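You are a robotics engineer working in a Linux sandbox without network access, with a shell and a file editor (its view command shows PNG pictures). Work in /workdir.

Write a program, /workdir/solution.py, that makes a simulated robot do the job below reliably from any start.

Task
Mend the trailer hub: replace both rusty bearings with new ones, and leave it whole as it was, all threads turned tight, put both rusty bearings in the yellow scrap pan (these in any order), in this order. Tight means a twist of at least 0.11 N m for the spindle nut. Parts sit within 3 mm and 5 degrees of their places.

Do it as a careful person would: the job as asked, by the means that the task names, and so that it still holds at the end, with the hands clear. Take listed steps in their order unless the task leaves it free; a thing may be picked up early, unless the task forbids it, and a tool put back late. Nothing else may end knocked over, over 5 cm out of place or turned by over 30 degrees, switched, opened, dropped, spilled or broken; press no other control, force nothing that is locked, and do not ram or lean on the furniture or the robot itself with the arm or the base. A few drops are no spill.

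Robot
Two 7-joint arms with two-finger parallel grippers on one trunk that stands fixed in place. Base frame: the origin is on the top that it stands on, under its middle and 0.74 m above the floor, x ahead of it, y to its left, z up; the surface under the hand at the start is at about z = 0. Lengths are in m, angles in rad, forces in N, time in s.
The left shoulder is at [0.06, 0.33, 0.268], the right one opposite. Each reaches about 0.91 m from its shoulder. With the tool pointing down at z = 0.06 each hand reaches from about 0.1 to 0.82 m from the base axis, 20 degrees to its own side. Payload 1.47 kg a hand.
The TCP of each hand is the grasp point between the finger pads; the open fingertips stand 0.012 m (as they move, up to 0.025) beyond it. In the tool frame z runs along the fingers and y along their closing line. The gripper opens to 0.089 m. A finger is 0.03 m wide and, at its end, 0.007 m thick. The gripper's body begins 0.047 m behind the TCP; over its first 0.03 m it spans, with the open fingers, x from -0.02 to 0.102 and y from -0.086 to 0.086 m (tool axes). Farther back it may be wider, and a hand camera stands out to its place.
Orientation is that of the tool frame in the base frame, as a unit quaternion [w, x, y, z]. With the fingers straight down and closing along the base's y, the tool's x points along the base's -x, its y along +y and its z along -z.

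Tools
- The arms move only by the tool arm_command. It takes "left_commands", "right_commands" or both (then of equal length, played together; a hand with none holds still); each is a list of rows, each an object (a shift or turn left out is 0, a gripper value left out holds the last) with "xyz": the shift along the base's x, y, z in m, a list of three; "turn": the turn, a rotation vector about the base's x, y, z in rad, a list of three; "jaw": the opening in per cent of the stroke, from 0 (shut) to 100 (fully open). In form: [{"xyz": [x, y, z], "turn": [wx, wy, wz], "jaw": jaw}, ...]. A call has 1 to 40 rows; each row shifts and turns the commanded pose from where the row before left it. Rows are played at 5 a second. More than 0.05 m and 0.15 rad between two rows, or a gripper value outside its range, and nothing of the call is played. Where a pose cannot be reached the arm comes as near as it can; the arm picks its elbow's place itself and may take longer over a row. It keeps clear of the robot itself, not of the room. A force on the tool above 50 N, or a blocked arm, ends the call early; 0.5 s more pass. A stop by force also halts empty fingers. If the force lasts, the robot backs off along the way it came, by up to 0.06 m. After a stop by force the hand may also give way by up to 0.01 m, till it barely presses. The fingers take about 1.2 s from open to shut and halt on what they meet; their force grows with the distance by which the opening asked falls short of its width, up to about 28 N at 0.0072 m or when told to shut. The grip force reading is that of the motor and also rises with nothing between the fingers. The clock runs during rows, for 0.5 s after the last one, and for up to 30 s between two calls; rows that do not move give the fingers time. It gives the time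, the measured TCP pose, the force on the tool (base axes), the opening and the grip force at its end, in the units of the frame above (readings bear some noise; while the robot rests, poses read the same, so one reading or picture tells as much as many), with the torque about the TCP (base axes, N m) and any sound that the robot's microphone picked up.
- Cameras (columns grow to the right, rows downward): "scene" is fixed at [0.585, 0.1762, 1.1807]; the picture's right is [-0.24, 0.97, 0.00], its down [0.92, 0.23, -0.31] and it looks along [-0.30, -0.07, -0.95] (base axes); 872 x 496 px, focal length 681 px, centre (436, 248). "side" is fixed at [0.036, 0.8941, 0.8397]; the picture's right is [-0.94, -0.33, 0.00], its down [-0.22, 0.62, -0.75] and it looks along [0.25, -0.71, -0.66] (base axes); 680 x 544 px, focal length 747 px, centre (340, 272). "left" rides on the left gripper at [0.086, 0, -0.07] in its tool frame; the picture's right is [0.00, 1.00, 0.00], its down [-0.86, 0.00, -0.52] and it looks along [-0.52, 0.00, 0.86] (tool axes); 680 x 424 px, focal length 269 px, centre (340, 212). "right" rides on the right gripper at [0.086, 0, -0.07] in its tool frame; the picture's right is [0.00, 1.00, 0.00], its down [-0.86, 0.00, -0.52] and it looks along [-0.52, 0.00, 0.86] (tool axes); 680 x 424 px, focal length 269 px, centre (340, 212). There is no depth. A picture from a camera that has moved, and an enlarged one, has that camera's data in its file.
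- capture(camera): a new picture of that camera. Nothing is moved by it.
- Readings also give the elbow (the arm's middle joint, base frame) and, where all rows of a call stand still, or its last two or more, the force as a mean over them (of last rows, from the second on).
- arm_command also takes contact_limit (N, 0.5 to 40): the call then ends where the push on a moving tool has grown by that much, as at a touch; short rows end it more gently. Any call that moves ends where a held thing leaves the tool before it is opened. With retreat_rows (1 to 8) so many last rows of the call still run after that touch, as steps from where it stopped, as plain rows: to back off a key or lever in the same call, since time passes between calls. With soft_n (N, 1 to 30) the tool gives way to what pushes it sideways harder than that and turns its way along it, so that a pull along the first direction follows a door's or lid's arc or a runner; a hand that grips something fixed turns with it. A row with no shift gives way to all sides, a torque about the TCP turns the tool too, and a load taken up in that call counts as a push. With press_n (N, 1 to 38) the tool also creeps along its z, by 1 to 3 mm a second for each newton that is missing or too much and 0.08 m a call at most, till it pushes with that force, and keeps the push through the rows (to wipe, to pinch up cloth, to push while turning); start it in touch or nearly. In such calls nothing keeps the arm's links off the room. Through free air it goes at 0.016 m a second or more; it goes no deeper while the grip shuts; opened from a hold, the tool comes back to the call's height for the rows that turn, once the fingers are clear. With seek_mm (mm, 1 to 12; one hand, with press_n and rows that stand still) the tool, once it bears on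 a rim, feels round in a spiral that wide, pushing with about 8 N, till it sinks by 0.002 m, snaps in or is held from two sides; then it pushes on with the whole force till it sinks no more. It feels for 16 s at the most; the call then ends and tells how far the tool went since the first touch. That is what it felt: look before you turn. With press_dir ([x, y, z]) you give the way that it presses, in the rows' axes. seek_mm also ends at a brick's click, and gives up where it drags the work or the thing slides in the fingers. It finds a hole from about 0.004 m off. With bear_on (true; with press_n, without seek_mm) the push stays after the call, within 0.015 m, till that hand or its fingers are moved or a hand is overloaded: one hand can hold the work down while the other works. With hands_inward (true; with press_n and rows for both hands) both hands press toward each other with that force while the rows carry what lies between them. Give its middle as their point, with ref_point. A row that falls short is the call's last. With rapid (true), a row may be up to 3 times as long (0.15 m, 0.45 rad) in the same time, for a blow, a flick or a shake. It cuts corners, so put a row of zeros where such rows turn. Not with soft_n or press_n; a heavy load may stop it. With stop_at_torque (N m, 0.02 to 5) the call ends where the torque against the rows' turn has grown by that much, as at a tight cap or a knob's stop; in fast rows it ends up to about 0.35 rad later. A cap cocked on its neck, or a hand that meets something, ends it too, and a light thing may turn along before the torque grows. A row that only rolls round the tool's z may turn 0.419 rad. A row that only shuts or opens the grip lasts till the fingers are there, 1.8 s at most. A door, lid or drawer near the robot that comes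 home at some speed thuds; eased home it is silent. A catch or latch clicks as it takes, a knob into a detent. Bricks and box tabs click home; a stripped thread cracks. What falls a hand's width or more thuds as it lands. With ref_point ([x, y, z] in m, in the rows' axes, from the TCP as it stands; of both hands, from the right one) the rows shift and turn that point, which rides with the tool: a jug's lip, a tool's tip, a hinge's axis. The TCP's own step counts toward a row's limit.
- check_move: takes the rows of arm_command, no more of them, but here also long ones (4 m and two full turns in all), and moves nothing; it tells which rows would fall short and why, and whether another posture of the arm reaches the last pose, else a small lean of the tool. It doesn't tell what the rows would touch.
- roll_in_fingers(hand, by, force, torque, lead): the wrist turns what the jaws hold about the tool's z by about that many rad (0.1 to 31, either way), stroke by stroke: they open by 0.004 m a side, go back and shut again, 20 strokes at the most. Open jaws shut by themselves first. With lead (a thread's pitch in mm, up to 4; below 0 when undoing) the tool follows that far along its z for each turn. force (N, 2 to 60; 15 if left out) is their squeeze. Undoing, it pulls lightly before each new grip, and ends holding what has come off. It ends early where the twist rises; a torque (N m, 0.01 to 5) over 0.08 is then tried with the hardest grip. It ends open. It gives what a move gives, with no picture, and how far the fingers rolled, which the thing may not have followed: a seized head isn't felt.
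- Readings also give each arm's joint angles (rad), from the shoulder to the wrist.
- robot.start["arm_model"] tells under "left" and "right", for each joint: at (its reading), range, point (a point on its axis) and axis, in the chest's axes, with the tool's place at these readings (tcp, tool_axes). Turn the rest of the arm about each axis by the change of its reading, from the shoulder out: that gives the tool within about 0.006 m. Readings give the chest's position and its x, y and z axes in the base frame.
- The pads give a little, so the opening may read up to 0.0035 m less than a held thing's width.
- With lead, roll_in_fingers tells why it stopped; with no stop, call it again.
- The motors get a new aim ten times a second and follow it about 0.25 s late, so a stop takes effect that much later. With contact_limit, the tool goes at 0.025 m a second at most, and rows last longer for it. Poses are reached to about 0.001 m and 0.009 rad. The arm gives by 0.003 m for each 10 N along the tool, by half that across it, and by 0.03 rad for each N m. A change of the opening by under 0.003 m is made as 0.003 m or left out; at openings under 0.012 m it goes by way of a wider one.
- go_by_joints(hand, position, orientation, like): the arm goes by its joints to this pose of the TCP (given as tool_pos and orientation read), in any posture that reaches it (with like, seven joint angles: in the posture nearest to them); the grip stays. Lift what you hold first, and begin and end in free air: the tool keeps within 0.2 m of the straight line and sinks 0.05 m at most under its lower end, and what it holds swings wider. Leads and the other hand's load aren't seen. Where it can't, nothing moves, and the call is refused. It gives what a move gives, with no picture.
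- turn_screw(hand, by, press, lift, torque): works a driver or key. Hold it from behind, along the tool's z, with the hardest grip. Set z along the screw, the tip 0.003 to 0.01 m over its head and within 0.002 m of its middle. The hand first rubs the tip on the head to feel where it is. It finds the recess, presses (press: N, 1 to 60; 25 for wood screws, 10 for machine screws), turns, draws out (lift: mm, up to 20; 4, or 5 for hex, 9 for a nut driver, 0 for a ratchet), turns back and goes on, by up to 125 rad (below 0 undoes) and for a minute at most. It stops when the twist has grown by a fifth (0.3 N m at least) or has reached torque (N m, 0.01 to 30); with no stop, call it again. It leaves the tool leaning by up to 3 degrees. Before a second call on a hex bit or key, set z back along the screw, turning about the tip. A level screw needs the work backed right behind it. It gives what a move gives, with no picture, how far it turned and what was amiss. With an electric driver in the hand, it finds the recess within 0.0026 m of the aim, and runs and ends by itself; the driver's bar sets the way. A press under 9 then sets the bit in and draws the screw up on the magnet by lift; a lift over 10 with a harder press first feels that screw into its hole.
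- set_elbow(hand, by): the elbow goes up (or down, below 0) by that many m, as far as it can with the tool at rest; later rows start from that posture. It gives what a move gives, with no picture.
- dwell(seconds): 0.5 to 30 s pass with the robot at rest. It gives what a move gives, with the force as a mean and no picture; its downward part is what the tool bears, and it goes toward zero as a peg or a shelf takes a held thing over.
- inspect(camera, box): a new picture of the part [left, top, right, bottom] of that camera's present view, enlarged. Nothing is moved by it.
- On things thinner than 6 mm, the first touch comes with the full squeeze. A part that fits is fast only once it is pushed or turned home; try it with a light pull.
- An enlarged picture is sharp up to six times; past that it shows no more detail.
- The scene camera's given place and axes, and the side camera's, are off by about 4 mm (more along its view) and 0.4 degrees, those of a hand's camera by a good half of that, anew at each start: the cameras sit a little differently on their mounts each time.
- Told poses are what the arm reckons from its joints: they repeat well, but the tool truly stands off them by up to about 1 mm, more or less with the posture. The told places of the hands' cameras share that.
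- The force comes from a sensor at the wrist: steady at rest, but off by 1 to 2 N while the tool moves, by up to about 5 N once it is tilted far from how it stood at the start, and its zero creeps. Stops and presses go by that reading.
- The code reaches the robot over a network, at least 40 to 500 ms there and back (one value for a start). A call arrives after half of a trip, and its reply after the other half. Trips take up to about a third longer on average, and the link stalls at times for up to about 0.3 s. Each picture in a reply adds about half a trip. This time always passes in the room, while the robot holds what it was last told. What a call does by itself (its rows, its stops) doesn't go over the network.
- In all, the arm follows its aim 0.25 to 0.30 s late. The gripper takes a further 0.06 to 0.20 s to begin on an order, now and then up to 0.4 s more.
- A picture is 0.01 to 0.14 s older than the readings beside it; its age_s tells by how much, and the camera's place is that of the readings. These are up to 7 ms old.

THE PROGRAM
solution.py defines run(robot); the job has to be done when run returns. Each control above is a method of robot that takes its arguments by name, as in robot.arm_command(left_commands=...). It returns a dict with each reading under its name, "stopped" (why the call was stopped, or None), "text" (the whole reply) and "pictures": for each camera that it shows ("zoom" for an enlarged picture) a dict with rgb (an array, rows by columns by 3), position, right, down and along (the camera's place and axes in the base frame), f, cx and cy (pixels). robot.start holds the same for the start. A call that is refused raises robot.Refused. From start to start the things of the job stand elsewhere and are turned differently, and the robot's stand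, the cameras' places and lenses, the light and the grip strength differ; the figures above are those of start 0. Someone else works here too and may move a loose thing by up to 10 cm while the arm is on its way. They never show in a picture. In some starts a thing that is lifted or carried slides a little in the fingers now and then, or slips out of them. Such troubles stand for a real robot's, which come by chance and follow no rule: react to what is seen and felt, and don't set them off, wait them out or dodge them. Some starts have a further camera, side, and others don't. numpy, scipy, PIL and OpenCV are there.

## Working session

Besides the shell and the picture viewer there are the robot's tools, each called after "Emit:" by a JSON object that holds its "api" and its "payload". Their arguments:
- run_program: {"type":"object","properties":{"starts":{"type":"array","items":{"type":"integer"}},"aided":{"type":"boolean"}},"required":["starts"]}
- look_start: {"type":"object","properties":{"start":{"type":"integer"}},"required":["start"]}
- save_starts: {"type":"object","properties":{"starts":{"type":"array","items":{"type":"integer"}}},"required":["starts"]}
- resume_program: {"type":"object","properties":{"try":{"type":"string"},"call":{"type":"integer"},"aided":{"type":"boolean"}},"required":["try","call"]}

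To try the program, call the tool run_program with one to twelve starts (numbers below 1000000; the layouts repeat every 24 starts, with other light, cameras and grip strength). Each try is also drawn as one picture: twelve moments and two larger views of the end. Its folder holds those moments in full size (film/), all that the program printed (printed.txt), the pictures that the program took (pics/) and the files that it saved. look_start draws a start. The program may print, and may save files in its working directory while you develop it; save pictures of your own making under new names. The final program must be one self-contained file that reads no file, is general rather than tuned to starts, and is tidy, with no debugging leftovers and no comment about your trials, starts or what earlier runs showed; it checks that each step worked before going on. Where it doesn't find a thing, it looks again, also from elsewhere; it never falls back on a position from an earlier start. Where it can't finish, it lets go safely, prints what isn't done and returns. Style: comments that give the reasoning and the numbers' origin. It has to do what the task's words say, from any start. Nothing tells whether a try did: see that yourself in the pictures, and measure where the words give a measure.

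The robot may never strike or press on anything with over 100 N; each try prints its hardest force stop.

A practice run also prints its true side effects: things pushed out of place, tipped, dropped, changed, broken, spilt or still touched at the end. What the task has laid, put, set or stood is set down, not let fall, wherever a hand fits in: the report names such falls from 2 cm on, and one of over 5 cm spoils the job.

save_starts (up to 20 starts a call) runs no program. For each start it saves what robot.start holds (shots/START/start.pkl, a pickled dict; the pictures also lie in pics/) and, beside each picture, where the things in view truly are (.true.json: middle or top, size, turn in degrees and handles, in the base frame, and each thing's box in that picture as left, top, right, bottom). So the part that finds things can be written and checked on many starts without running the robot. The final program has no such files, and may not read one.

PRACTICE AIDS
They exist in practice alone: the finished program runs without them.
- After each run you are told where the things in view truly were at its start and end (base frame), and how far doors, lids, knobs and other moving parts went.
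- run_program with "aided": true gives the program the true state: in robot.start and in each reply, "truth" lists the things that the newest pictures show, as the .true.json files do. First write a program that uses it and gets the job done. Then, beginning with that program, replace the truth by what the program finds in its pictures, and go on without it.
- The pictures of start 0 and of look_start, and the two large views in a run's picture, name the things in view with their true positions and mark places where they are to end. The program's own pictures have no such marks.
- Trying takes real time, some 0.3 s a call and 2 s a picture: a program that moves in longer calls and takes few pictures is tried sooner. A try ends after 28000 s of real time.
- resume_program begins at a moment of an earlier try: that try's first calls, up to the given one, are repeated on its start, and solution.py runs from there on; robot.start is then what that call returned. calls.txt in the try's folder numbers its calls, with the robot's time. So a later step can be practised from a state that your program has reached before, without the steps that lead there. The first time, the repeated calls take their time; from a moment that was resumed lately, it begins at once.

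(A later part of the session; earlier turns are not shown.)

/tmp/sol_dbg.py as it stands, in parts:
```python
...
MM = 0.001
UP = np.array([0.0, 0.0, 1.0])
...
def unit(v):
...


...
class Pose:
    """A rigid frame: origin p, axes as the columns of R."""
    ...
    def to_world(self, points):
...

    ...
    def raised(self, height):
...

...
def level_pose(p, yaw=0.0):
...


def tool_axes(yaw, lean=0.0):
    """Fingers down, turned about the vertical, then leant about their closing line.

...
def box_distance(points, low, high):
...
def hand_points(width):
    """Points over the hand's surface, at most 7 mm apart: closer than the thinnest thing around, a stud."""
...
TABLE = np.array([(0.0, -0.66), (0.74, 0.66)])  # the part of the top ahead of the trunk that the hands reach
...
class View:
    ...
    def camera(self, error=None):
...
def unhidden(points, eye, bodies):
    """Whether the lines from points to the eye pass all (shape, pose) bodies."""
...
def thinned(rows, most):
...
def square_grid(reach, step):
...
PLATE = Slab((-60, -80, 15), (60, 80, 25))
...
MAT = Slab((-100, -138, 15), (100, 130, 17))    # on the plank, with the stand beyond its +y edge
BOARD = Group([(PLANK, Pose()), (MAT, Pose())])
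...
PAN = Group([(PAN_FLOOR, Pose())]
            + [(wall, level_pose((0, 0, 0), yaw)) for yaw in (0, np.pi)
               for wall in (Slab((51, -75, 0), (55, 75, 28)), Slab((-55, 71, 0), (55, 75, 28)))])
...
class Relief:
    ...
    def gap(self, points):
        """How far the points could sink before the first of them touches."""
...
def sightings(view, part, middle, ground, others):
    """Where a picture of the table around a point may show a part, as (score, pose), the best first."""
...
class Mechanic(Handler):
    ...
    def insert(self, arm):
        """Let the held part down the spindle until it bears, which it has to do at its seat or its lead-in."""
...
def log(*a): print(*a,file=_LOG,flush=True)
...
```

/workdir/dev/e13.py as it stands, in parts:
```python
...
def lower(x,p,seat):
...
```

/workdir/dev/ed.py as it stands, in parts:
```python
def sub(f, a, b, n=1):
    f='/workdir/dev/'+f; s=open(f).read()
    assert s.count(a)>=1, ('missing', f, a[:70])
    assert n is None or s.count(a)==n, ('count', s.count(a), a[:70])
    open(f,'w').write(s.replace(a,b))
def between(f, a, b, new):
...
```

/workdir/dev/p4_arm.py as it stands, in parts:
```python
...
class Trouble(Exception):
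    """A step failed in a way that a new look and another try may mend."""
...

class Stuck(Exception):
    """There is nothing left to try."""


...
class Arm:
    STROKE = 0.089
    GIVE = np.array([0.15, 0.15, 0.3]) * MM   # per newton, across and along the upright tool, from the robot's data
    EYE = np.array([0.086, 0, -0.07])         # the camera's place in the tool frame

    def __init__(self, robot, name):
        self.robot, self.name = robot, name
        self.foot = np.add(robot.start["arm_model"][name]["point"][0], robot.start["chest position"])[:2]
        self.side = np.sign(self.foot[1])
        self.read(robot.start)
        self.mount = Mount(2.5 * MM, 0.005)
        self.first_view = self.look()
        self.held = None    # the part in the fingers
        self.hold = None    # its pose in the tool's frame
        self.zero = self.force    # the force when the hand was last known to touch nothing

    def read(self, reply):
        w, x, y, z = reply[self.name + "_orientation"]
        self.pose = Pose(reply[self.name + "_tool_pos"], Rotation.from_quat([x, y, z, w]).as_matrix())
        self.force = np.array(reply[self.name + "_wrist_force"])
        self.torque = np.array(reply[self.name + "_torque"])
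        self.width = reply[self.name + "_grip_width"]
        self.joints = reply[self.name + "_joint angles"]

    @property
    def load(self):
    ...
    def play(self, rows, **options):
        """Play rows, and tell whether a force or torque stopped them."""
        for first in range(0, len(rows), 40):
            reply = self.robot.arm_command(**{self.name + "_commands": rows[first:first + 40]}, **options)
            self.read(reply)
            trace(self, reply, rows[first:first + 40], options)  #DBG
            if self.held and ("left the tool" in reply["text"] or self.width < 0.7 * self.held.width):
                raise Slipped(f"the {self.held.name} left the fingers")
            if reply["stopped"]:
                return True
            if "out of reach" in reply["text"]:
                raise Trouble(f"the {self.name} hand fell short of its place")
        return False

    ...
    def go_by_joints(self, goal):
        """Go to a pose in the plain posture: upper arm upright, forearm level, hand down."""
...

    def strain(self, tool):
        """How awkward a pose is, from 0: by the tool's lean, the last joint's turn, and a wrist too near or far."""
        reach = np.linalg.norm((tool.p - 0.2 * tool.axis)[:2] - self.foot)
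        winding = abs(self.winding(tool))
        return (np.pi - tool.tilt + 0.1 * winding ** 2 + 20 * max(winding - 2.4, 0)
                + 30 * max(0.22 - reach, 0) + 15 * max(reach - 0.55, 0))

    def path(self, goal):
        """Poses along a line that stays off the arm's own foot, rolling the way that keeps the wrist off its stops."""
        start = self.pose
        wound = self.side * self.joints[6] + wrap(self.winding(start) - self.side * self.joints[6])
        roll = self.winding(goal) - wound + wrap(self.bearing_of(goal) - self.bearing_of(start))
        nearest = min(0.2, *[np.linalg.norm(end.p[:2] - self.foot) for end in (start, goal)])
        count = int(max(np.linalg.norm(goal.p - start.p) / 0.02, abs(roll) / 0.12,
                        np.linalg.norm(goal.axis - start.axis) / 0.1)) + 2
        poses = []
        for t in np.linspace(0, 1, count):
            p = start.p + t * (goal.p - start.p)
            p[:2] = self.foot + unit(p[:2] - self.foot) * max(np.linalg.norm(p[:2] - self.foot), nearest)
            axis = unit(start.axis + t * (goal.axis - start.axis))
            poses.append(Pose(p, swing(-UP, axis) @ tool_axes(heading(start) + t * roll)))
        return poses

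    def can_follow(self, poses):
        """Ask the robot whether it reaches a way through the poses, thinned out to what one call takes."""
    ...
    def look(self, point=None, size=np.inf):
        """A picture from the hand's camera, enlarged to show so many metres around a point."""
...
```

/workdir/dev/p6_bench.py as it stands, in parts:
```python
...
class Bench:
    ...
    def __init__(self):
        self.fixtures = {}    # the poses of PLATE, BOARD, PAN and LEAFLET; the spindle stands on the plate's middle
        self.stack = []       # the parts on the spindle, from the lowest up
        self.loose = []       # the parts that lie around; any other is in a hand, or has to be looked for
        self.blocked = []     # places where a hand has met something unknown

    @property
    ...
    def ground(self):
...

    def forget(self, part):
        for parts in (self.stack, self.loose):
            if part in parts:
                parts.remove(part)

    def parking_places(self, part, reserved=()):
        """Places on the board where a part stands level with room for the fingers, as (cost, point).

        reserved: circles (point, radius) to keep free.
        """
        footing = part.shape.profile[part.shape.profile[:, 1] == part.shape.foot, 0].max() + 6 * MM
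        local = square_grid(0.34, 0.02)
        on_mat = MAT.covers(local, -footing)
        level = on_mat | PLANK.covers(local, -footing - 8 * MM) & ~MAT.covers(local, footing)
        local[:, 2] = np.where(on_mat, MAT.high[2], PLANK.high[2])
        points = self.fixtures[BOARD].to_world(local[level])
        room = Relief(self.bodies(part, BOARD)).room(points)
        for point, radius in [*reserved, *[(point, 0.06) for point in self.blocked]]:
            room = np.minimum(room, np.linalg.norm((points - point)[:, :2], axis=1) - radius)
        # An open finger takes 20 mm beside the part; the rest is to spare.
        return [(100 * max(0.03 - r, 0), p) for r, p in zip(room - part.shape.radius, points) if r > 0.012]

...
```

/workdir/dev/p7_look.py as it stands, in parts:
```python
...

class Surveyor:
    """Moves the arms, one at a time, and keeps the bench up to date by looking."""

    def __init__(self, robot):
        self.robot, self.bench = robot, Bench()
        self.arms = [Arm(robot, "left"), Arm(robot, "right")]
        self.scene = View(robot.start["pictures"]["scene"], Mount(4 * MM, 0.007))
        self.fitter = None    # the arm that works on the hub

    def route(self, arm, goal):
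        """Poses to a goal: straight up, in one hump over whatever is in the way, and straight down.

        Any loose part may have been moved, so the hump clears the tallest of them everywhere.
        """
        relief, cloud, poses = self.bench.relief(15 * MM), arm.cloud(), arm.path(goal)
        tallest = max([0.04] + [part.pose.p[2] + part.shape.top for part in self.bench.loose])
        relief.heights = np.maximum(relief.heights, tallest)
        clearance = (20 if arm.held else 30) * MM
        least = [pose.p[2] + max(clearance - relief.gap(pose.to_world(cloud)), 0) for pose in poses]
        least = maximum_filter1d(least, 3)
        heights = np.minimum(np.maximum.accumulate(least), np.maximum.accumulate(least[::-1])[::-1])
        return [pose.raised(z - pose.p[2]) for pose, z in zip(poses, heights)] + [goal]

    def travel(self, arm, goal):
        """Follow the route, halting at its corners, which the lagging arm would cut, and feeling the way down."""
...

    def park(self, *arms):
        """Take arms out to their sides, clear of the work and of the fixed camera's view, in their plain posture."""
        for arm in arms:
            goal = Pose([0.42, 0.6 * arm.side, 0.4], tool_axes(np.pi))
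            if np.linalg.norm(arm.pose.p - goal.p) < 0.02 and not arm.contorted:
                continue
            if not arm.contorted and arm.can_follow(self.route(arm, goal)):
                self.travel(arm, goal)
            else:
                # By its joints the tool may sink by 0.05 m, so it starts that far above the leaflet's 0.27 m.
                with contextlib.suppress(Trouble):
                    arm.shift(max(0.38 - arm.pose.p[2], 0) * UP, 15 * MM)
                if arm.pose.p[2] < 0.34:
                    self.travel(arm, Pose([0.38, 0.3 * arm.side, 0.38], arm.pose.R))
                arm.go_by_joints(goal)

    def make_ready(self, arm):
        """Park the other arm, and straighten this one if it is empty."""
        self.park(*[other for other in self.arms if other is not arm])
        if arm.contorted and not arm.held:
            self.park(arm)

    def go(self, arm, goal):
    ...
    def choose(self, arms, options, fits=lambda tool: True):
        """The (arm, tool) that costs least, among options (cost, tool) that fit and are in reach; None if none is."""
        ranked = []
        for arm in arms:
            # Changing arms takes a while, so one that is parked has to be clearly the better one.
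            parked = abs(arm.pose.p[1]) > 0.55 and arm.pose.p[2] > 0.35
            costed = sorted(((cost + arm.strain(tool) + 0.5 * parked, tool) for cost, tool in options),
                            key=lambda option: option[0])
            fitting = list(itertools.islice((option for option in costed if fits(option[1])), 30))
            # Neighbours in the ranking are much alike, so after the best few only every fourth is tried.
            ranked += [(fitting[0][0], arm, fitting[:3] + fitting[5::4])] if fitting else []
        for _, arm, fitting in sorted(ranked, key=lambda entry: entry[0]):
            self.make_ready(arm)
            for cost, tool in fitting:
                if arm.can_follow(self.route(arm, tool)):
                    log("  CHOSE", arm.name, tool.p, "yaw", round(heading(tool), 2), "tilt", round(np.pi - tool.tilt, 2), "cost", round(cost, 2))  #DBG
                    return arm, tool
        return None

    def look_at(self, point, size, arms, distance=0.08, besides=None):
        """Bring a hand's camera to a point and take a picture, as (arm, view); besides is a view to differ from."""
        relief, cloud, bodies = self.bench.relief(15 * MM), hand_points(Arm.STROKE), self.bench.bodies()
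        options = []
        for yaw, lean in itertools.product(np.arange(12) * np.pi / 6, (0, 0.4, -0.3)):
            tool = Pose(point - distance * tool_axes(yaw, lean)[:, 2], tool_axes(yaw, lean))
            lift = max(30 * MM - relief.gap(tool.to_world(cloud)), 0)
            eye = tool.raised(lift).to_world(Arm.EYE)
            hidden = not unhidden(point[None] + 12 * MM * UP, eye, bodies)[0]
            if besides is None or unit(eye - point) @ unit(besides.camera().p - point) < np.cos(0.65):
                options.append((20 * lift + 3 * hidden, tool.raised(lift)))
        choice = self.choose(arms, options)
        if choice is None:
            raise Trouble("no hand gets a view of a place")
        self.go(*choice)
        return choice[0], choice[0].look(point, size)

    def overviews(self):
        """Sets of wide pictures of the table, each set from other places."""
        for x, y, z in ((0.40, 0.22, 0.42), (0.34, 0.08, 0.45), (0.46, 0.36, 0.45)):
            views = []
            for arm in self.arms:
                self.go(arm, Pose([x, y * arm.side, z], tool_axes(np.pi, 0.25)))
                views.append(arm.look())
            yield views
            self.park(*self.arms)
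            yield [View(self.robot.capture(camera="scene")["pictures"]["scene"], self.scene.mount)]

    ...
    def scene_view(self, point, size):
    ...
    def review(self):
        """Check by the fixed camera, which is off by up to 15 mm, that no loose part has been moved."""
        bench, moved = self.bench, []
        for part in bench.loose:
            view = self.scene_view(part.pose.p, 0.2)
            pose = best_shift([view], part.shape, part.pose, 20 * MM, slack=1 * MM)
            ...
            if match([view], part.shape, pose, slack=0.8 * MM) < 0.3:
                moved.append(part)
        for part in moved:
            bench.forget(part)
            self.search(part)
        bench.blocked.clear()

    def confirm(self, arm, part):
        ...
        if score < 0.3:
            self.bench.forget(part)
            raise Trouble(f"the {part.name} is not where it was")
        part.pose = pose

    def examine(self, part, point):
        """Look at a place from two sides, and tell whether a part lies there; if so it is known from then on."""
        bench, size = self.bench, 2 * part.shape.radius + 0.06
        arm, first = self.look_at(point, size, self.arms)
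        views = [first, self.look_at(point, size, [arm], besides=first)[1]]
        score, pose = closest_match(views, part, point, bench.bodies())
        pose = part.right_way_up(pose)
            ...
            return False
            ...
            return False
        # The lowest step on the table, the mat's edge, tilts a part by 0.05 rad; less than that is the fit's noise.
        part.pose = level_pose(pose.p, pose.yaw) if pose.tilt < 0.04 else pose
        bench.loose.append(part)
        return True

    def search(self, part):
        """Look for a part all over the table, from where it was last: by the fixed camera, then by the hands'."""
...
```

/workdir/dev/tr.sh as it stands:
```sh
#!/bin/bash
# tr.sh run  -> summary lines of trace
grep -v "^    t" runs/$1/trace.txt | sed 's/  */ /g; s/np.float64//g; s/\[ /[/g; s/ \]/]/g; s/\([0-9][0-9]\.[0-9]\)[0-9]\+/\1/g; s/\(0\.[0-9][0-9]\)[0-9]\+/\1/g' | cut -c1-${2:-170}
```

```bash
cd /workdir; n=$(grep -n "SANK dust cap" runs/027_start26/trace.txt | head -1| cut -d: -f1); sed -n "$((n-8)),$((n+40))p" runs/027_start26/trace.txt | sed 's/ j\[[^]]*\]//; s/.stops so far[^N]*N.//; s/  */ /g' | cut -c1-200; for s in 26 27 29 1 34; do dev/tr.sh 027_start$s 120 | grep "^STAND" | sed 's/STAND//' | tr '\n' ';'; echo; done
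```

```text
 t1339/2021 l n1 d[-0.4 0.1 -0.1] w-0.00 [10] -> [239.3 250.5 203. ] hd2.88 F[-0.1 -0.7 -0.4] T0.0 w58.9 
 t1340/2022 l n1 d[ 0.3 -0.1 -0.1] w-0.00 [10] -> [240.2 250.3 202.7] hd2.88 F[ 0.2 -1.1 -0.3] T-0.01 w58.9 
 t1341/2023 l n3 d[0 0 0] w0.00 -> [240.2 250.3 202.6] hd2.88 F[ 0.3 -1. -0.5] T0.0 w58.9 
 t1346/2031 l n24 d[ 0. 0. -47.9] w0.00 [4] -> [240.1 250.1 157. ] hd2.88 F[-0.4 -0.4 0.8] T0.0 w58.9 ["stopped in row 24 (left hand): the force on the tool changed by as much as was asked; the comman
 t1348/2036 l n4 d[ 0. 0. -1.] w0.00 -> [240.1 250.1 157. ] hd2.88 F[-0.5 -0.5 2.5] T0.0 w58.9 
 t1349/2041 l n4 d[ 0. 0. -1.] w0.00 -> [240.2 250.1 156.9] hd2.88 F[-1.5 -0.1 5.1] T0.01 w58.9 
 t1351/2045 l n4 d[-0.3 0.1 0. ] w0.00 -> [240.3 250.1 156.9] hd2.88 F[-1.6 -0.2 5.2] T0.0 w58.9 
 t1352/2050 l n4 d[-0.3 0.1 0. ] w0.00 -> [240. 250.1 156.9] hd2.88 F[ 0.2 -0.4 4.3] T0.0 w58.9 
SANK dust cap True 1.2
 t1353/2054 l n4 d[ 0. 0. -1.] w0.00 -> [240. 250. 156.9] hd2.88 F[ 0. -0.4 6.2] T0.0 w58.9 
PRESS [-0.3 0.6 6.7] 1.2
 t1355/2059 l n4 d[ 0. 0. -1.] w0.00 -> [240.1 250. 156.8] hd2.88 F[-0.9 -0.1 8.4] T0.0 w58.9 
PRESS [-1.2 0.9 8.9] 1.1
 t1356/2064 l n4 d[ 0. 0. -1.] w0.00 -> [240.3 250. 156.8] hd2.88 F[-1.8 0.5 11.1] T0.0 w58.9 
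PRESS [-2.1 1.5 11.6] 1.1
 t1358/2068 l n4 d[ 0. 0. -1.] w0.00 -> [240.4 250. 156.7] hd2.88 F[-3.6 1.1 13.6] T0.0 w58.9 
PRESS [-3.9 2.1 14.1] 1.0
 t1359/2073 l n4 d[ 0. 0. -1.] w0.00 -> [239.9 250.6 155.6] hd2.88 F[-5.3 2.1 14.6] T0.0 w58.9 ['heard: snap']
PRESS [-5.6 3.1 15.1] -0.1
 t1360/2077 l n4 d[-0.8 0.5 4.5] w0.00 -> [239.6 250.6 155.7] hd2.88 F[ 2.5 -0.8 2.8] T0.02 w58.9 
 t1362/2082 l n4 d[0.3 0. 1. ] w0.00 -> [238.9 250.8 155.8] hd2.88 F[ 0.8 -1.1 0.2] T0.0 w58.9 
 t1363/2084 l n1 d[0 0 0] w0.00 73.7 -> [238.6 250.8 155.4] hd2.88 F[ 0.1 -1. -0.1] T0.0 w73.9 
 t1366/2086 l n11 d[ 0. 0. 54.4] w0.00 [8] -> [238.7 251.2 209.4] hd2.88 F[ 0.1 -0.8 -0.1] T-0.01 w73.9 
 t1368/2088 l n5 d[ 0.1 -0.1 5.6] w-0.16 -> [238.6 251.1 215.2] hd2.73 F[ 0.2 -0.6 0.1] T0.0 w73.9 
 t1368/2088 l n1 d[ 0.2 0. -1.2] w0.00 [8] -> [239. 251. 213.6] hd2.73 F[-0.1 -1. 0. ] T0.0 w73.9 
STAND [238.388 251.543] 0.52 [('dust cap', np.float64(144.0), 0.52, 0.68)]
 TRUTH dust cap (0.239, 0.251, 0.144) -60.0 0
STEP putting the rusty inner bearing in the pan
 t1378/2100 l n25 d[181. 349. 186.4] w0.41 -> [419.4 600.9 400.4] hd3.14 F[ 0.1 -0.7 0.1] T0.01 w73.9 
 CHOSE right [ 0.543 -0.271 0.14 ] yaw 3.14 tilt 0.0 cost 0.5
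 t1384/2104 r n25 d[ 121.8 329.9 -246.4] w0.01 -> [ 541.9 -269.3 152.1] hd-3.14 F[-0.2 -0.8 -0.3] T-0.02 w88.8 
 t1385/2105 r n2 d[ 1.2 -1.3 -12.1] w0.00 [8] -> [ 544.2 -271.1 140.7] hd-3.14 F[ 0. -0.9 -0.4] T0.0 w88.8 
PAN [ 541.002 -268.568 0. ] 0.003 0.498860627412796
 CHOSE right [ 0.321 -0.181 0.042] yaw -2.62 tilt 0.0 cost 0.0
 t1390/2109 r n16 d[-223.1 89.9 -58.4] w0.53 -> [ 319.7 -181.9 82.2] hd-2.62 F[-0.2 -0.9 -0.5] T-0.01 w88.8 
 t1390/2110 r n1 d[ 1.4 0.7 -4.8] w0.00 [8] -> [ 321.6 -180.6 77.3] hd-2.62 F[-0.2 -0.9 -0.4] T-0.01 w88.8 
 t1392/2111 r n1 d[0 0 0] w0.00 56.0 -> [ 321.5 -180.6 77.2] hd-2.62 F[-0.2 -0.8 -0.5] T-0.01 w56.0 
CONFIRM rusty inner bearing [ 321.931 -181.792 24.528] [ 0.816 -0.604 0.737] 0.81
 t1394/2113 r n4 d[ 0.4 -1.2 -14.1] w0.00 [8] -> [ 321.4 -182.1 62.8] hd-2.62 F[ 0. -0.9 -0.4] T-0.01 w56.0 
 t1395/2114 r n1 d[0.3 0.2 0.2] w0.00 [10] -> [ 321.4 -182.1 62.8] hd-2.61 F[ 0.1 -0.8 -0.6] T-0.01 w56.0 
 t1396/2114 r n1 d[0.3 0.2 0.2] w-0.00 [10] -> [ 322.8 -182.1 62.8] hd-2.61 F[-0.2 -0.9 -0.6] T-0.01 w56.0 
 t1396/2115 r n1 d[-0.4 0.2 0.2] w-0.00 [10] -> [ 322.6 -182.2 63.8] hd-2.62 F[ 0. -0.8 -0.5] T-0.01 w56.0 
 t1398/2116 r n8 d[ -0.7 0.4 -21.5] w0.00 [6] -> [ 321. -180.3 41.6] hd-2.62 F[-0.6 -0.5 -0.5] T-0.01 w56.0 
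 t1400/2117 r n3 d[0 0 0] w0.00 -> [ 321. -180.3 41.8] hd-2.62 F[-0.1 -0.6 -0.4] T-0.01 w56.0 
 t1402/2122 r n1 d[0 0 0] w0.00 0.0 -> [ 321.1 -180.3 41.8] hd-2.62 F[-0.3 -0.6 -0.1] T0.0 w40.8 
 t1403/2126 r n3 d[0 0 0] w0.00 -> [ 321.1 -180.3 41.8] hd-2.62 F[-0.3 -0.4 -0.1] T-0.01 w40.8 
 CHOSE right [ 0.541 -0.269 0.14 ] yaw 3.14 tilt 0.0 cost 0.0
 t1407/2132 r n18 d[219.9 -88.3 98.2] w-0.52 -> [ 540.6 -269.2 140.2] hd3.14 F[ 0. -0.7 -1.2] T-0.01 w40.8 
PAN [ 541.366 -268.712 0.001] 0.007 0.39252322912216187
 [238.7 249.6] 0.56 [('dust cap', (144.0), 0.0, 0.68)]; [239.2 250.2] 0.41 [('spindle nut', (151.5), 0.0, 0.66)]; [238.4 250.4] 0.39 [('spindle nut', (159.0), -0.2, 0.69)]; [238.5 250.7] 0.29 [('spindle nut', (159.0), 2.96, 0.61)]; [239.0 250.3] 0.4 [('washer', (140.0), 0.0, 0.66)]; [239.0 250.2] 0.44 [('rusty outer bearing', (128.0), 0.0, 0.7)]; [239.1 250.5] 0.51 [('hub body', (100.0), 0.0, 0.68)]; [238.4 251.0] 0.47 [('spacer', (102.0), 0.0, 0.87)]; [238.4 251.1] 0.42 [('rusty inner bearing', (76.0), 0.0, 0.76)]; [239.0 250.9] 0.34 []; [239.3 251.0] 0.47 [('new inner bearing', (76.0), -1.31, 0.74)]; [239.3 251.0] 0.48 [('new inner bearing', (76.0), -1.31, 0.73)]; [239.2 250.9] 0.49 [('spacer', (102.0), -0.26, 0.8)]; [238.8 251.1] 0.49 [('spacer', (102.0), -0.26, 0.83)]; [239.4 251.0] 0.54 [('hub body', (100.0), -0.01, 0.72)]; [239.7 251.2] 0.53 [('hub body', (100.0), -0.01, 0.7)]; [239.6 251.3] 0.44 [('new outer bearing', (128.0), -0.26, 0.74)]; [239.4 251.2] 0.44 [('new outer bearing', (128.0), -0.26, 0.76)]; [239.7 251.3] 0.41 [('washer', (140.0), 0.52, 0.45)]; [239.6 251.3] 0.41 [('washer', (140.0), 0.52, 0.51)]; [238.5 251.2] 0.37 [('spindle nut', (155.0), -2.42, 0.74)]; [237.3 251.1] 0.31 [('spindle nut', (151.0), -2.96, 0.62)]; [237.9 250.8] 0.33 [('spindle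 nut', (151.0), 2.28, 0.65)]; [237.8 250.9] 0.29 [('spindle nut', (151.0), 1.23, 0.63)]; [238.6 250.9] 0.27 [('spindle nut', (151.0), 0.47, 0.61)]; [238.6 251.0] 0.42 [('spindle nut', (151.0), 0.37, 0.55)]; [238.7 251.1] 0.41 [('spindle nut', (151.0), 0.37, 0.54)]; [238.3 251.5] 0.52 [('dust cap', (144.0), 0.52, 0.68)];
 [241.0 348.6] 0.68 [('dust cap', (144.0), 0.01, 0.9)]; [241.3 348.8] 0.46 [('spindle nut', (151.5), 0.05, 0.54)]; [241.3 349.1] 0.37 [('spindle nut', (159.0), -0.19, 0.82)]; [241.3 349.3] 0.38 [('spindle nut', (159.0), 2.95, 0.67)]; [241.2 348.6] 0.51 [('washer', (140.0), 0.01, 0.81)]; [241.3 348.7] 0.46 [('rusty outer bearing', (128.0), 0.01, 0.77)]; [241.2 348.5] 0.52 [('hub body', (100.0), 0.01, 0.76)]; [240.9 349.0] 0.55 [('spacer', (102.0), 0.01, 0.86)]; [241.0 349.3] 0.55 [('rusty inner bearing', (76.0), 0.01, 0.82)]; [241.3 349.1] 0.45 []; [240.8 350.1] 0.56 [('new inner bearing', (76.0), -2.36, 0.84)]; [240.8 349.8] 0.56 [('new inner bearing', (76.0), -2.36, 0.84)]; [241.0 349.7] 0.5 [('spacer', (102.0), -0.25, 0.77)]; [240.9 349.9] 0.5 [('spacer', (102.0), -0.25, 0.81)]; [241.2 349.3] 0.56 [('hub body', (100.0), 0.01, 0.78)]; [241.2 349.4] 0.57 [('hub body', (100.0), 0.01, 0.77)]; [241.6 348.8] 0.57 [('hub body', (100.0), 0.01, 0.77)]; [241.5 348.7] 0.5 [('new outer bearing', (128.0), 0.34, 0.65)]; [241.6 348.7] 0.48 [('new outer bearing', (128.0), 0.34, 0.68)]; [241.5 348.7] 0.5 [('washer', (140.0), 0.54, 0.66)]; [241.5 348.8] 0.5 [('washer', (140.0), 0.54, 0.64)]; [241.4 348.8] 0.44 [('spindle nut', (151.0), -2.79, 0.77)]; [241.6 348.9] 0.44 [('spindle nut', (151.5), -2.96, 0.78)]; [241.8 348.9] 0.56 [('spindle nut', (151.5), -3.07, 0.79)]; [242.0 348.9] 0.53 [('spindle nut', (151.0), -3.07, 0.79)]; [241.5 348.5] 0.7 [('dust cap', (144.0), 0.8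, 0.89)];
 [241.1 250.3] 0.57 [('dust cap', (144.0), -0.0, 0.67)]; [241.3 249.3] 0.38 [('spindle nut', (152.0), -0.04, 0.63)]; [241.6 249.0] 0.36 [('spindle nut', (158.0), 2.8, 0.74)]; [241.6 249.0] 0.3 [('spindle nut', (159.0), -0.43, 0.75)]; [241.6 249.3] 0.32 [('spindle nut', (159.0), 2.67, 0.73)]; [242.3 249.2] 0.38 [('washer', (140.0), -0.0, 0.5)]; [242.2 249.3] 0.45 [('rusty outer bearing', (128.0), -0.0, 0.67)]; [242.0 249.1] 0.51 [('hub body', (100.0), -0.0, 0.69)]; [241.3 249.2] 0.43 [('spacer', (102.0), -0.0, 0.81)]; [241.2 249.1] 0.43 [('rusty inner bearing', (76.0), -0.0, 0.73)]; [241.5 249.0] 0.32 []; [241.5 249.2] 0.49 [('new inner bearing', (76.0), 1.05, 0.77)]; [241.3 249.1] 0.52 [('new inner bearing', (76.0), 1.05, 0.77)]; [241.6 249.0] 0.47 [('new inner bearing', (76.0), 1.05, 0.77)]; [241.5 249.1] 0.47 [('spacer', (102.0), -2.35, 0.72)]; [241.4 248.9] 0.47 [('spacer', (102.0), -2.35, 0.7)]; [241.8 249.3] 0.49 [('hub body', (100.0), -0.0, 0.7)]; [241.7 249.3] 0.49 [('hub body', (100.0), -0.0, 0.7)]; [241.6 249.2] 0.48 [('hub body', (100.0), -0.0, 0.7)]; [241.6 248.9] 0.52 [('new outer bearing', (128.0), 0.26, 0.84)]; [241.9 249.2] 0.52 [('new outer bearing', (128.0), 0.26, 0.81)]; [241.9 249.1] 0.44 [('washer', (140.0), 0.0, 0.67)]; [241.8 249.3] 0.45 [('washer', (140.0), 0.0, 0.66)]; [242.9 249.4] 0.37 [('spindle nut', (151.0), 1.87, 0.6)]; [243.0 249.6] 0.37 [('spindle nut', (151.0), 0.8, 0.51)]; [243.7 250.0] 0.35 [('spindle nut', (151.0), 0.45, 0.66)]; [242.8 249.3] 0.45 [('spindle nut', (151.0), 0.21, 0.6)]; [243.0 249.3] 0.47 [('spindle nut', (151.0), 0.21, 0.57)]; [243.0 249.2] 0.48 [('dust cap', (145.0), 0.25, 0.59)];
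 [240.3 250.8] 0.58 [('dust cap', (144.0), -0.0, 0.71)]; [240.3 250.9] 0.4 [('spindle nut', (151.0), -0.04, 0.6)]; [240.0 250.8] 0.35 [('spindle nut', (158.5), -0.21, 0.75)]; [239.8 251.3] 0.36 [('spindle nut', (159.0), 2.9, 0.77)]; [240.6 251.6] 0.43 [('washer', (140.0), -0.0, 0.71)]; [240.5 251.2] 0.47 [('rusty outer bearing', (128.0), -0.0, 0.77)]; [240.5 251.4] 0.5 [('hub body', (100.0), -0.0, 0.72)]; [240.3 251.4] 0.48 [('spacer', (102.0), -0.0, 0.83)]; [240.2 251.2] 0.47 [('rusty inner bearing', (76.0), -0.0, 0.75)]; [240.3 250.9] 0.33 []; [240.3 250.8] 0.52 [('new inner bearing', (76.0), 1.31, 0.83)]; [240.4 250.8] 0.53 [('new inner bearing', (76.0), 1.31, 0.81)]; [240.3 251.2] 0.48 [('spacer', (102.0), -0.0, 0.77)]; [240.3 251.0] 0.48 [('spacer', (102.0), -0.0, 0.77)]; [240.4 250.6] 0.54 [('hub body', (100.0), -0.01, 0.71)]; [240.2 250.7] 0.55 [('hub body', (100.0), -0.01, 0.73)]; [240.2 250.5] 0.55 [('hub body', (100.0), -0.01, 0.74)]; [240.2 250.7] 0.47 [('new outer bearing', (128.0), -0.79, 0.76)]; [240.3 250.7] 0.48 [('new outer bearing', (128.0), -0.79, 0.73)]; [240.5 250.7] 0.43 [('washer', (140.0), 1.57, 0.59)]; [240.4 250.4] 0.44 [('washer', (140.0), 1.57, 0.57)]; [240.5 250.8] 0.33 [('spindle nut', (151.0), 2.1, 0.68)]; [240.8 250.8] 0.36 [('spindle nut', (151.0), 1.02, 0.59)]; [240.5 250.9] 0.34 [('spindle nut', (151.0), 0.65, 0.73)]; [240.2 250.9] 0.45 [('spindle nut', (151.0), 0.61, 0.8)]; [240.3 250.9] 0.44 [('spindle nut', (151.0), 0.61, 0.8)]; [240.2 250.8] 0.57 [('dust cap', (144.0), 0.52, 0.71)];
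 [238.5 250.2] 0.59 [('dust cap', (144.0), 0.0, 0.7)]; [239.1 250.6] 0.45 [('spindle nut', (151.5), 0.0, 0.78)]; [238.3 250.7] 0.44 [('spindle nut', (159.0), -0.27, 0.77)]; [238.0 251.0] 0.35 [('spindle nut', (159.0), 2.88, 0.71)]; [238.8 250.7] 0.4 [('washer', (140.0), 0.0, 0.67)]; [238.8 250.5] 0.44 [('rusty outer bearing', (128.0), 0.0, 0.67)]; [238.7 250.3] 0.51 [('hub body', (100.0), 0.0, 0.7)]; [238.0 251.2] 0.49 [('spacer', (102.0), 0.0, 0.86)]; [238.3 251.3] 0.45 [('rusty inner bearing', (76.0), 0.0, 0.75)]; [238.2 251.0] 0.35 []; [238.5 251.1] 0.37 []; [238.5 250.8] 0.49 [('new inner bearing', (76.0), 0.53, 0.77)]; [238.5 250.7] 0.49 [('new inner bearing', (76.0), 0.53, 0.75)]; [238.3 250.7] 0.46 [('spacer', (102.0), 0.0, 0.78)]; [238.5 250.8] 0.47 [('spacer', (102.0), 0.0, 0.79)]; [238.9 250.8] 0.46 [('hub body', (100.0), 0.31, 0.63)]; [239.0 250.8] 0.49 [('hub body', (100.0), 0.21, 0.63)]; [238.8 250.6] 0.5 [('new outer bearing', (128.0), 2.1, 0.83)]; [238.5 250.7] 0.51 [('new outer bearing', (128.0), 2.1, 0.83)]; [239.0 250.7] 0.5 [('washer', (140.0), 0.78, 0.68)]; [238.6 250.9] 0.5 [('washer', (140.0), 0.78, 0.65)]; [238.2 251.0] 0.46 [('spindle nut', (151.0), 1.82, 0.67)]; [238.2 251.1] 0.42 [('spindle nut', (151.0), 0.78, 0.64)]; [237.8 251.3] 0.42 [('spindle nut', (151.0), 0.39, 0.73)]; [238.2 251.3] 0.5 [('spindle nut', (151.0), 0.31, 0.69)]; [238.2 251.3] 0.51 [('spindle nut', (151.0), 0.31, 0.7)]; [238.4 251.6] 0.5 [('dust cap', (145.0), 0.26, 0.69)];
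```

```bash
cd /workdir; cp -r dev dev_old_1830; grep -c "heard" runs/027_start{26,27,29,1,34}/trace.txt; grep -h -o "heard: [a-z ,]*" runs/02[5-7]*/trace.txt | sort | uniq -c; for s in 26 27 29 1 34; do grep "heard" runs/027_start$s/trace.txt | cut -c1-60 | tr '\n' ';'; echo; done; grep -h "REVIEW" runs/02[67]*/trace.txt | head -30
cat > /tmp/e1.py <<'E'
import sys; sys.path.insert(0,'/workdir/dev')
from ed import *
f='/workdir/dev/p4_arm.py'
sub(f,'''class Stuck(Exception):''','''class OutOfReach(Trouble):
    """The arm does not get to a pose."""


class Stuck(Exception):''')
sub(f,'''raise Trouble(f"the {self.name} hand fell short of its place")''','''raise OutOfReach(f"the {self.name} hand fell short of its place")''')
sub(f,'''        self.joints = reply[self.name + "_joint angles"]
''','''        self.joints = reply[self.name + "_joint angles"]
        self.snapped |= "snap" in reply["text"]
''')
sub(f,'''        self.side = np.sign(self.foot[1])
''','''        self.side = np.sign(self.foot[1])
        self.posts = np.array([self.foot, self.foot * [1, -1], (0, 0)])   # both arms' feet and the mast between them
        self.snapped = False    # whether a snap has been heard since this was last cleared
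''')
between(f,'''    def strain(self, tool):''','''    def path(self, goal):''','''    def strain(self, tool):
        """How awkward a pose is, from 0.

        It counts the tool's lean, the last joint's turn, a wrist too near or too far, and a hand too near a post:
        the robot keeps it 0.07 m off their middles.
        """
        reach = np.linalg.norm((tool.p - 0.2 * tool.axis)[:2] - self.foot)
        winding = abs(self.winding(tool))
        room = np.linalg.norm(tool.to_world(self.OUTLINE)[:, None, :2] - self.posts, axis=2).min()
        return (np.pi - tool.tilt + 0.1 * winding ** 2 + 20 * max(winding - 2.4, 0)
                + 30 * max(0.22 - reach, 0) + 15 * max(reach - 0.55, 0) + 100 * max(0.085 - room, 0))

''')
sub(f,'''    EYE = np.array([0.086, 0, -0.07])         # the camera's place in the tool frame
''','''    EYE = np.array([0.086, 0, -0.07])         # the camera's place in the tool frame
    # The points of the hand that stand out most: fingertips, knuckles, camera and plug.
    OUTLINE = np.array([(0, 0, 12), (0, 80, -60), (0, -80, -60), (105, 0, -80), (-55, 0, -100)]) * MM
''')

f='/workdir/dev/p7_look.py'
sub(f,'''class Surveyor:''','''# The hands stay out of these boxes (low, high): all that lies beyond the table's far edge, and the space over its
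# far left, where a wall cabinet juts out from 0.5 m up.
FURNITURE = [((0.72, -2, -1), (2, 2, 2)), ((0.55, 0.25, 0.46), (2, 0.65, 2))]


class Surveyor:''')
sub(f,'''        Any loose part may have been moved, so the hump clears the tallest of them everywhere.
        """''','''        Any loose part may have been moved, so the hump clears the tallest of them everywhere.
        """''')
sub(f,'''        tallest = max([0.04] + [part.pose.p[2] + part.shape.top for part in self.bench.loose])
        relief.heights = np.maximum(relief.heights, tallest)
''','''        relief.heights = np.maximum(relief.heights, self.bench.tallest())
''')
between(f,'''    def park(self, *arms):''','''    def make_ready(self, arm):''','''    def may_go(self, arm, goal):
        poses, cloud = self.route(arm, goal), thinned(arm.cloud(), 1500)
        points = np.vstack([pose.to_world(cloud) for pose in poses])
        return all(box_distance(points, *box).min() > 0 for box in FURNITURE) and arm.can_follow(poses)

    def park(self, *arms):
        """Take arms out to their sides, clear of the work and of the fixed camera's view, in their plain posture."""
        for arm in arms:
            rest = Pose([0.38, 0.6 * arm.side, 0.4], tool_axes(np.pi))
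            if np.linalg.norm(arm.pose.p - rest.p) > 0.02:
                with contextlib.suppress(OutOfReach):
                    self.travel(arm, rest)
            if arm.contorted or np.linalg.norm(arm.pose.p - rest.p) > 0.02:
                # By its joints the hand swings up to 0.2 m wide, so that is done beside the table, with room all round.
                beside = Pose([0.1, 0.68 * arm.side, 0.4], tool_axes(-1.7 * arm.side))
                with contextlib.suppress(OutOfReach):
                    self.travel(arm, beside)
                arm.go_by_joints(beside)
                self.travel(arm, rest)

''')
sub(f,'''if arm.can_follow(self.route(arm, tool)):''','''if self.may_go(arm, tool):''')
between(f,'''    def look_at(self, point,''','''    def overviews(self):''','''    def look_at(self, point, size, arms, distance=0.08, besides=None):
        """Bring a hand's camera to a point and take a picture, as (arm, view); besides is a view to differ from."""
        relief, cloud, bodies = self.bench.relief(15 * MM), hand_points(Arm.STROKE), self.bench.bodies()
        options = []
        # The camera looks in under the hand, so in a tight spot the hand can stand back by some 50 mm.
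        for yaw, lean, back in itertools.product(np.arange(12) * np.pi / 6, (0, 0.4, -0.3), (0, 0.05)):
            tool = Pose(point + tool_axes(yaw, lean) @ [back, 0, -distance - back / 2], tool_axes(yaw, lean))
            lift = max(30 * MM - relief.gap(tool.to_world(cloud)), 0)
            eye = tool.raised(lift).to_world(Arm.EYE)
            hidden = not unhidden(point[None] + 12 * MM * UP, eye, bodies)[0]
            if besides is None or unit(eye - point) @ unit(besides.camera().p - point) < np.cos(0.65):
                options.append((20 * lift + 10 * back + 3 * hidden, tool.raised(lift)))
        choice = self.choose(arms, options)
        if choice is None:
            raise OutOfReach("no hand gets a view of a place")
        self.go(*choice)
        return choice[0], choice[0].look(point, size)

''')
sub(f,'''(0.46, 0.36, 0.45))''','''(0.42, 0.36, 0.45))''')
between(f,'''    def examine(self, part, point):''','''        score, pose = closest_match''','''    def examine(self, part, point):
        """Look at a place from two sides, and tell whether a part lies there; if so it is known from then on."""
        bench, size, distance = self.bench, 2 * part.shape.radius + 0.06, part.shape.radius + 0.06
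        views = [self.look_at(point, size, self.arms, distance)[1]]
        views.append(self.look_at(point, size, self.arms, distance, besides=views[0])[1])
''')
sub(f,'''        part.pose = level_pose(pose.p, pose.yaw) if pose.tilt < 0.04 else pose
        bench.loose.append(part)
        return True
''','''        bench.found(part, level_pose(pose.p, pose.yaw) if pose.tilt < 0.04 else pose, bench.loose)
        return True
''')
s=open(f).read(); i=s.index('    def search(self, part):')
open(f,'w').write(s[:i]+'''    def leads(self, part):
        """Points where a part may lie, by pictures of ever farther tiles of the table from where it was last.

        The fixed camera is quick, so the hands' cameras, which also see what is hidden from it, lag by one tile.
        """
        bench = self.bench
        last = (part.pose or bench.fixtures[BOARD]).p * [1, 1, 0]
        tiles = [tile for tile in last + square_grid(1.2, 0.24) if box_distance(tile[:2], *TABLE) < 0.1]
        looks = sorted(itertools.product(tiles, (False, True)),
                       key=lambda look: np.linalg.norm(look[0] - last) + 0.3 * look[1])
        for tile, by_hand in looks:
            tile = np.r_[np.clip(tile[:2], TABLE[0] + 0.12, TABLE[1] - 0.12), 0.02]
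            try:
                view = self.look_at(tile, 0.32, self.arms, 0.25)[1] if by_hand else self.scene_view(tile, 0.32)
            except OutOfReach:
                continue
            for score, pose in sightings(view, part, tile, bench.ground(), bench.bodies(BOARD, PLATE, PAN)):
                if score > 0.25: log("  SIGHTING", part.name, by_hand, pose.p * 1000, round(pose.tilt, 2), round(score, 2))  #DBG
                if score > (0.3 if by_hand else 0.45):
                    yield pose.p

    def search(self, part):
        """Find a part that is not where it was, or has not been seen yet."""
        self.bench.lose(part)
        known = [other.pose.p for other in self.bench.loose]
        for point in self.leads(part):
            if all(np.linalg.norm(point - other) > 0.015 for other in known):
                with contextlib.suppress(OutOfReach):
                    if self.examine(part, point):
                        return
                known.append(point)
        raise Trouble(f"the {part.name} is not to be found")
''')
sub(f,'''        for part in moved:
            bench.forget(part)
            self.search(part)
''','''        for part in moved:
            bench.lose(part)
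        for part in moved:
            self.search(part)
''')
sub(f,'''            self.bench.forget(part)
            raise Trouble(f"the {part.name} is not where it was")''','''            self.bench.lose(part)
            raise Trouble(f"the {part.name} is not where it was")''')

f='/workdir/dev/p6_bench.py'
sub(f,'''        self.loose = []       # the parts that lie around; any other is in a hand, or has to be looked for
''','''        self.loose = []       # the parts that lie around
        self.lost = []        # the parts that have to be looked for; any other is in a hand
''')
between(f,'''    def forget(self, part):''','''    def parking_places(self''','''    def tallest(self):
        """How high any part may stand on the board, a lost one on its edge; the pan is lower."""
        return max([0.04] + [part.pose.p[2] + part.shape.top for part in self.loose]
                   + [MAT.high[2] + 2 * part.shape.radius for part in self.lost])

    def forget(self, part):
        for parts in (self.stack, self.loose, self.lost):
            if part in parts:
                parts.remove(part)

    def lose(self, part):
        self.forget(part)
        self.lost.append(part)

    def found(self, part, pose, among):
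        self.forget(part)
        part.pose = pose
        among.append(part)

''')
E
python3 /tmp/e1.py; cat dev/ed.py
```

```text
runs/027_start26/trace.txt:2
runs/027_start27/trace.txt:2
runs/027_start29/trace.txt:2
runs/027_start1/trace.txt:2
runs/027_start34/trace.txt:1
     10 heard: pop
      3 heard: snap
      1 heard: thud
    t179/229 l n4 d[0.  0.  1.5] w0.00   -> [239.1 249.5 162;    t1359/2073 l n4 d[ 0.  0. -1.] w0.00   -> [239.9 250.6 1;
    t209/251 l n4 d[0.  0.  1.5] w0.00   -> [241.  347.6 163;    t1431/1970 l n4 d[ 0.  0. -1.] w0.00   -> [243.2 349.1 1;
    t197/251 l n4 d[0.  0.  1.5] w0.00   -> [240.9 250.1 163;    t660/892 l n14 d[118.7 -10.5 -72.4] w-0.00   -> [306.6 2;
    t206/255 l n4 d[0.  0.  1.5] w0.00   -> [240.7 250.6 161;    t1626/2229 l n4 d[ 0.  0. -1.] w0.00   -> [240.4 250.  1;
    t202/283 l n4 d[0.  0.  1.5] w0.00   -> [238.6 250.3 164;
REVIEW dust cap [8. 3. 0.] 0.78
REVIEW spindle nut [6. 2. 0.] 0.67
REVIEW washer [6. 1. 0.] 0.88
REVIEW rusty outer bearing [8. 4. 0.] 0.83
REVIEW rusty inner bearing [6. 2. 0.] 0.89
REVIEW new outer bearing [ 8. -2.  0.] 0.88
REVIEW dust cap [-7. -8.  0.] 0.78
REVIEW spindle nut [-5. -8.  0.] 0.58
REVIEW washer [-7. -8.  0.] 0.9
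REVIEW rusty outer bearing [-8. -7.  0.] 0.79
REVIEW rusty inner bearing [ -7. -10.   0.] 0.85
def sub(f, a, b, n=1):
    f='/workdir/dev/'+f; s=open(f).read()
    assert s.count(a)>=1, ('missing', f, a[:70])
    assert n is None or s.count(a)==n, ('count', s.count(a), a[:70])
    open(f,'w').write(s.replace(a,b))
def between(f, a, b, new):
    f='/workdir/dev/'+f; s=open(f).read(); i=s.index(a); j=s.index(b,i) if b else len(s)
    open(f,'w').write(s[:i]+new+s[j:])Traceback (most recent call last):
  File "/tmp/e1.py", line 4, in <module>
    sub(f,'''class Stuck(Exception):''','''class OutOfReach(Trouble):
    ~~~^^^^^^^^^^^^^^^^^^^^^^^^^^^^^^^^^^^^^^^^^^^^^^^^^^^^^^^^^^^^^^
        """The arm does not get to a pose."""
        ^^^^^^^^^^^^^^^^^^^^^^^^^^^^^^^^^^^^^
    
    
    
    
    class Stuck(Exception):''')
    ^^^^^^^^^^^^^^^^^^^^^^^^^^^
  File "/workdir/dev/ed.py", line 2, in sub
    f='/workdir/dev/'+f; s=open(f).read()
                           ~~~~^^^
FileNotFoundError: [Errno 2] No such file or directory: '/workdir/dev//workdir/dev/p4_arm.py'
```

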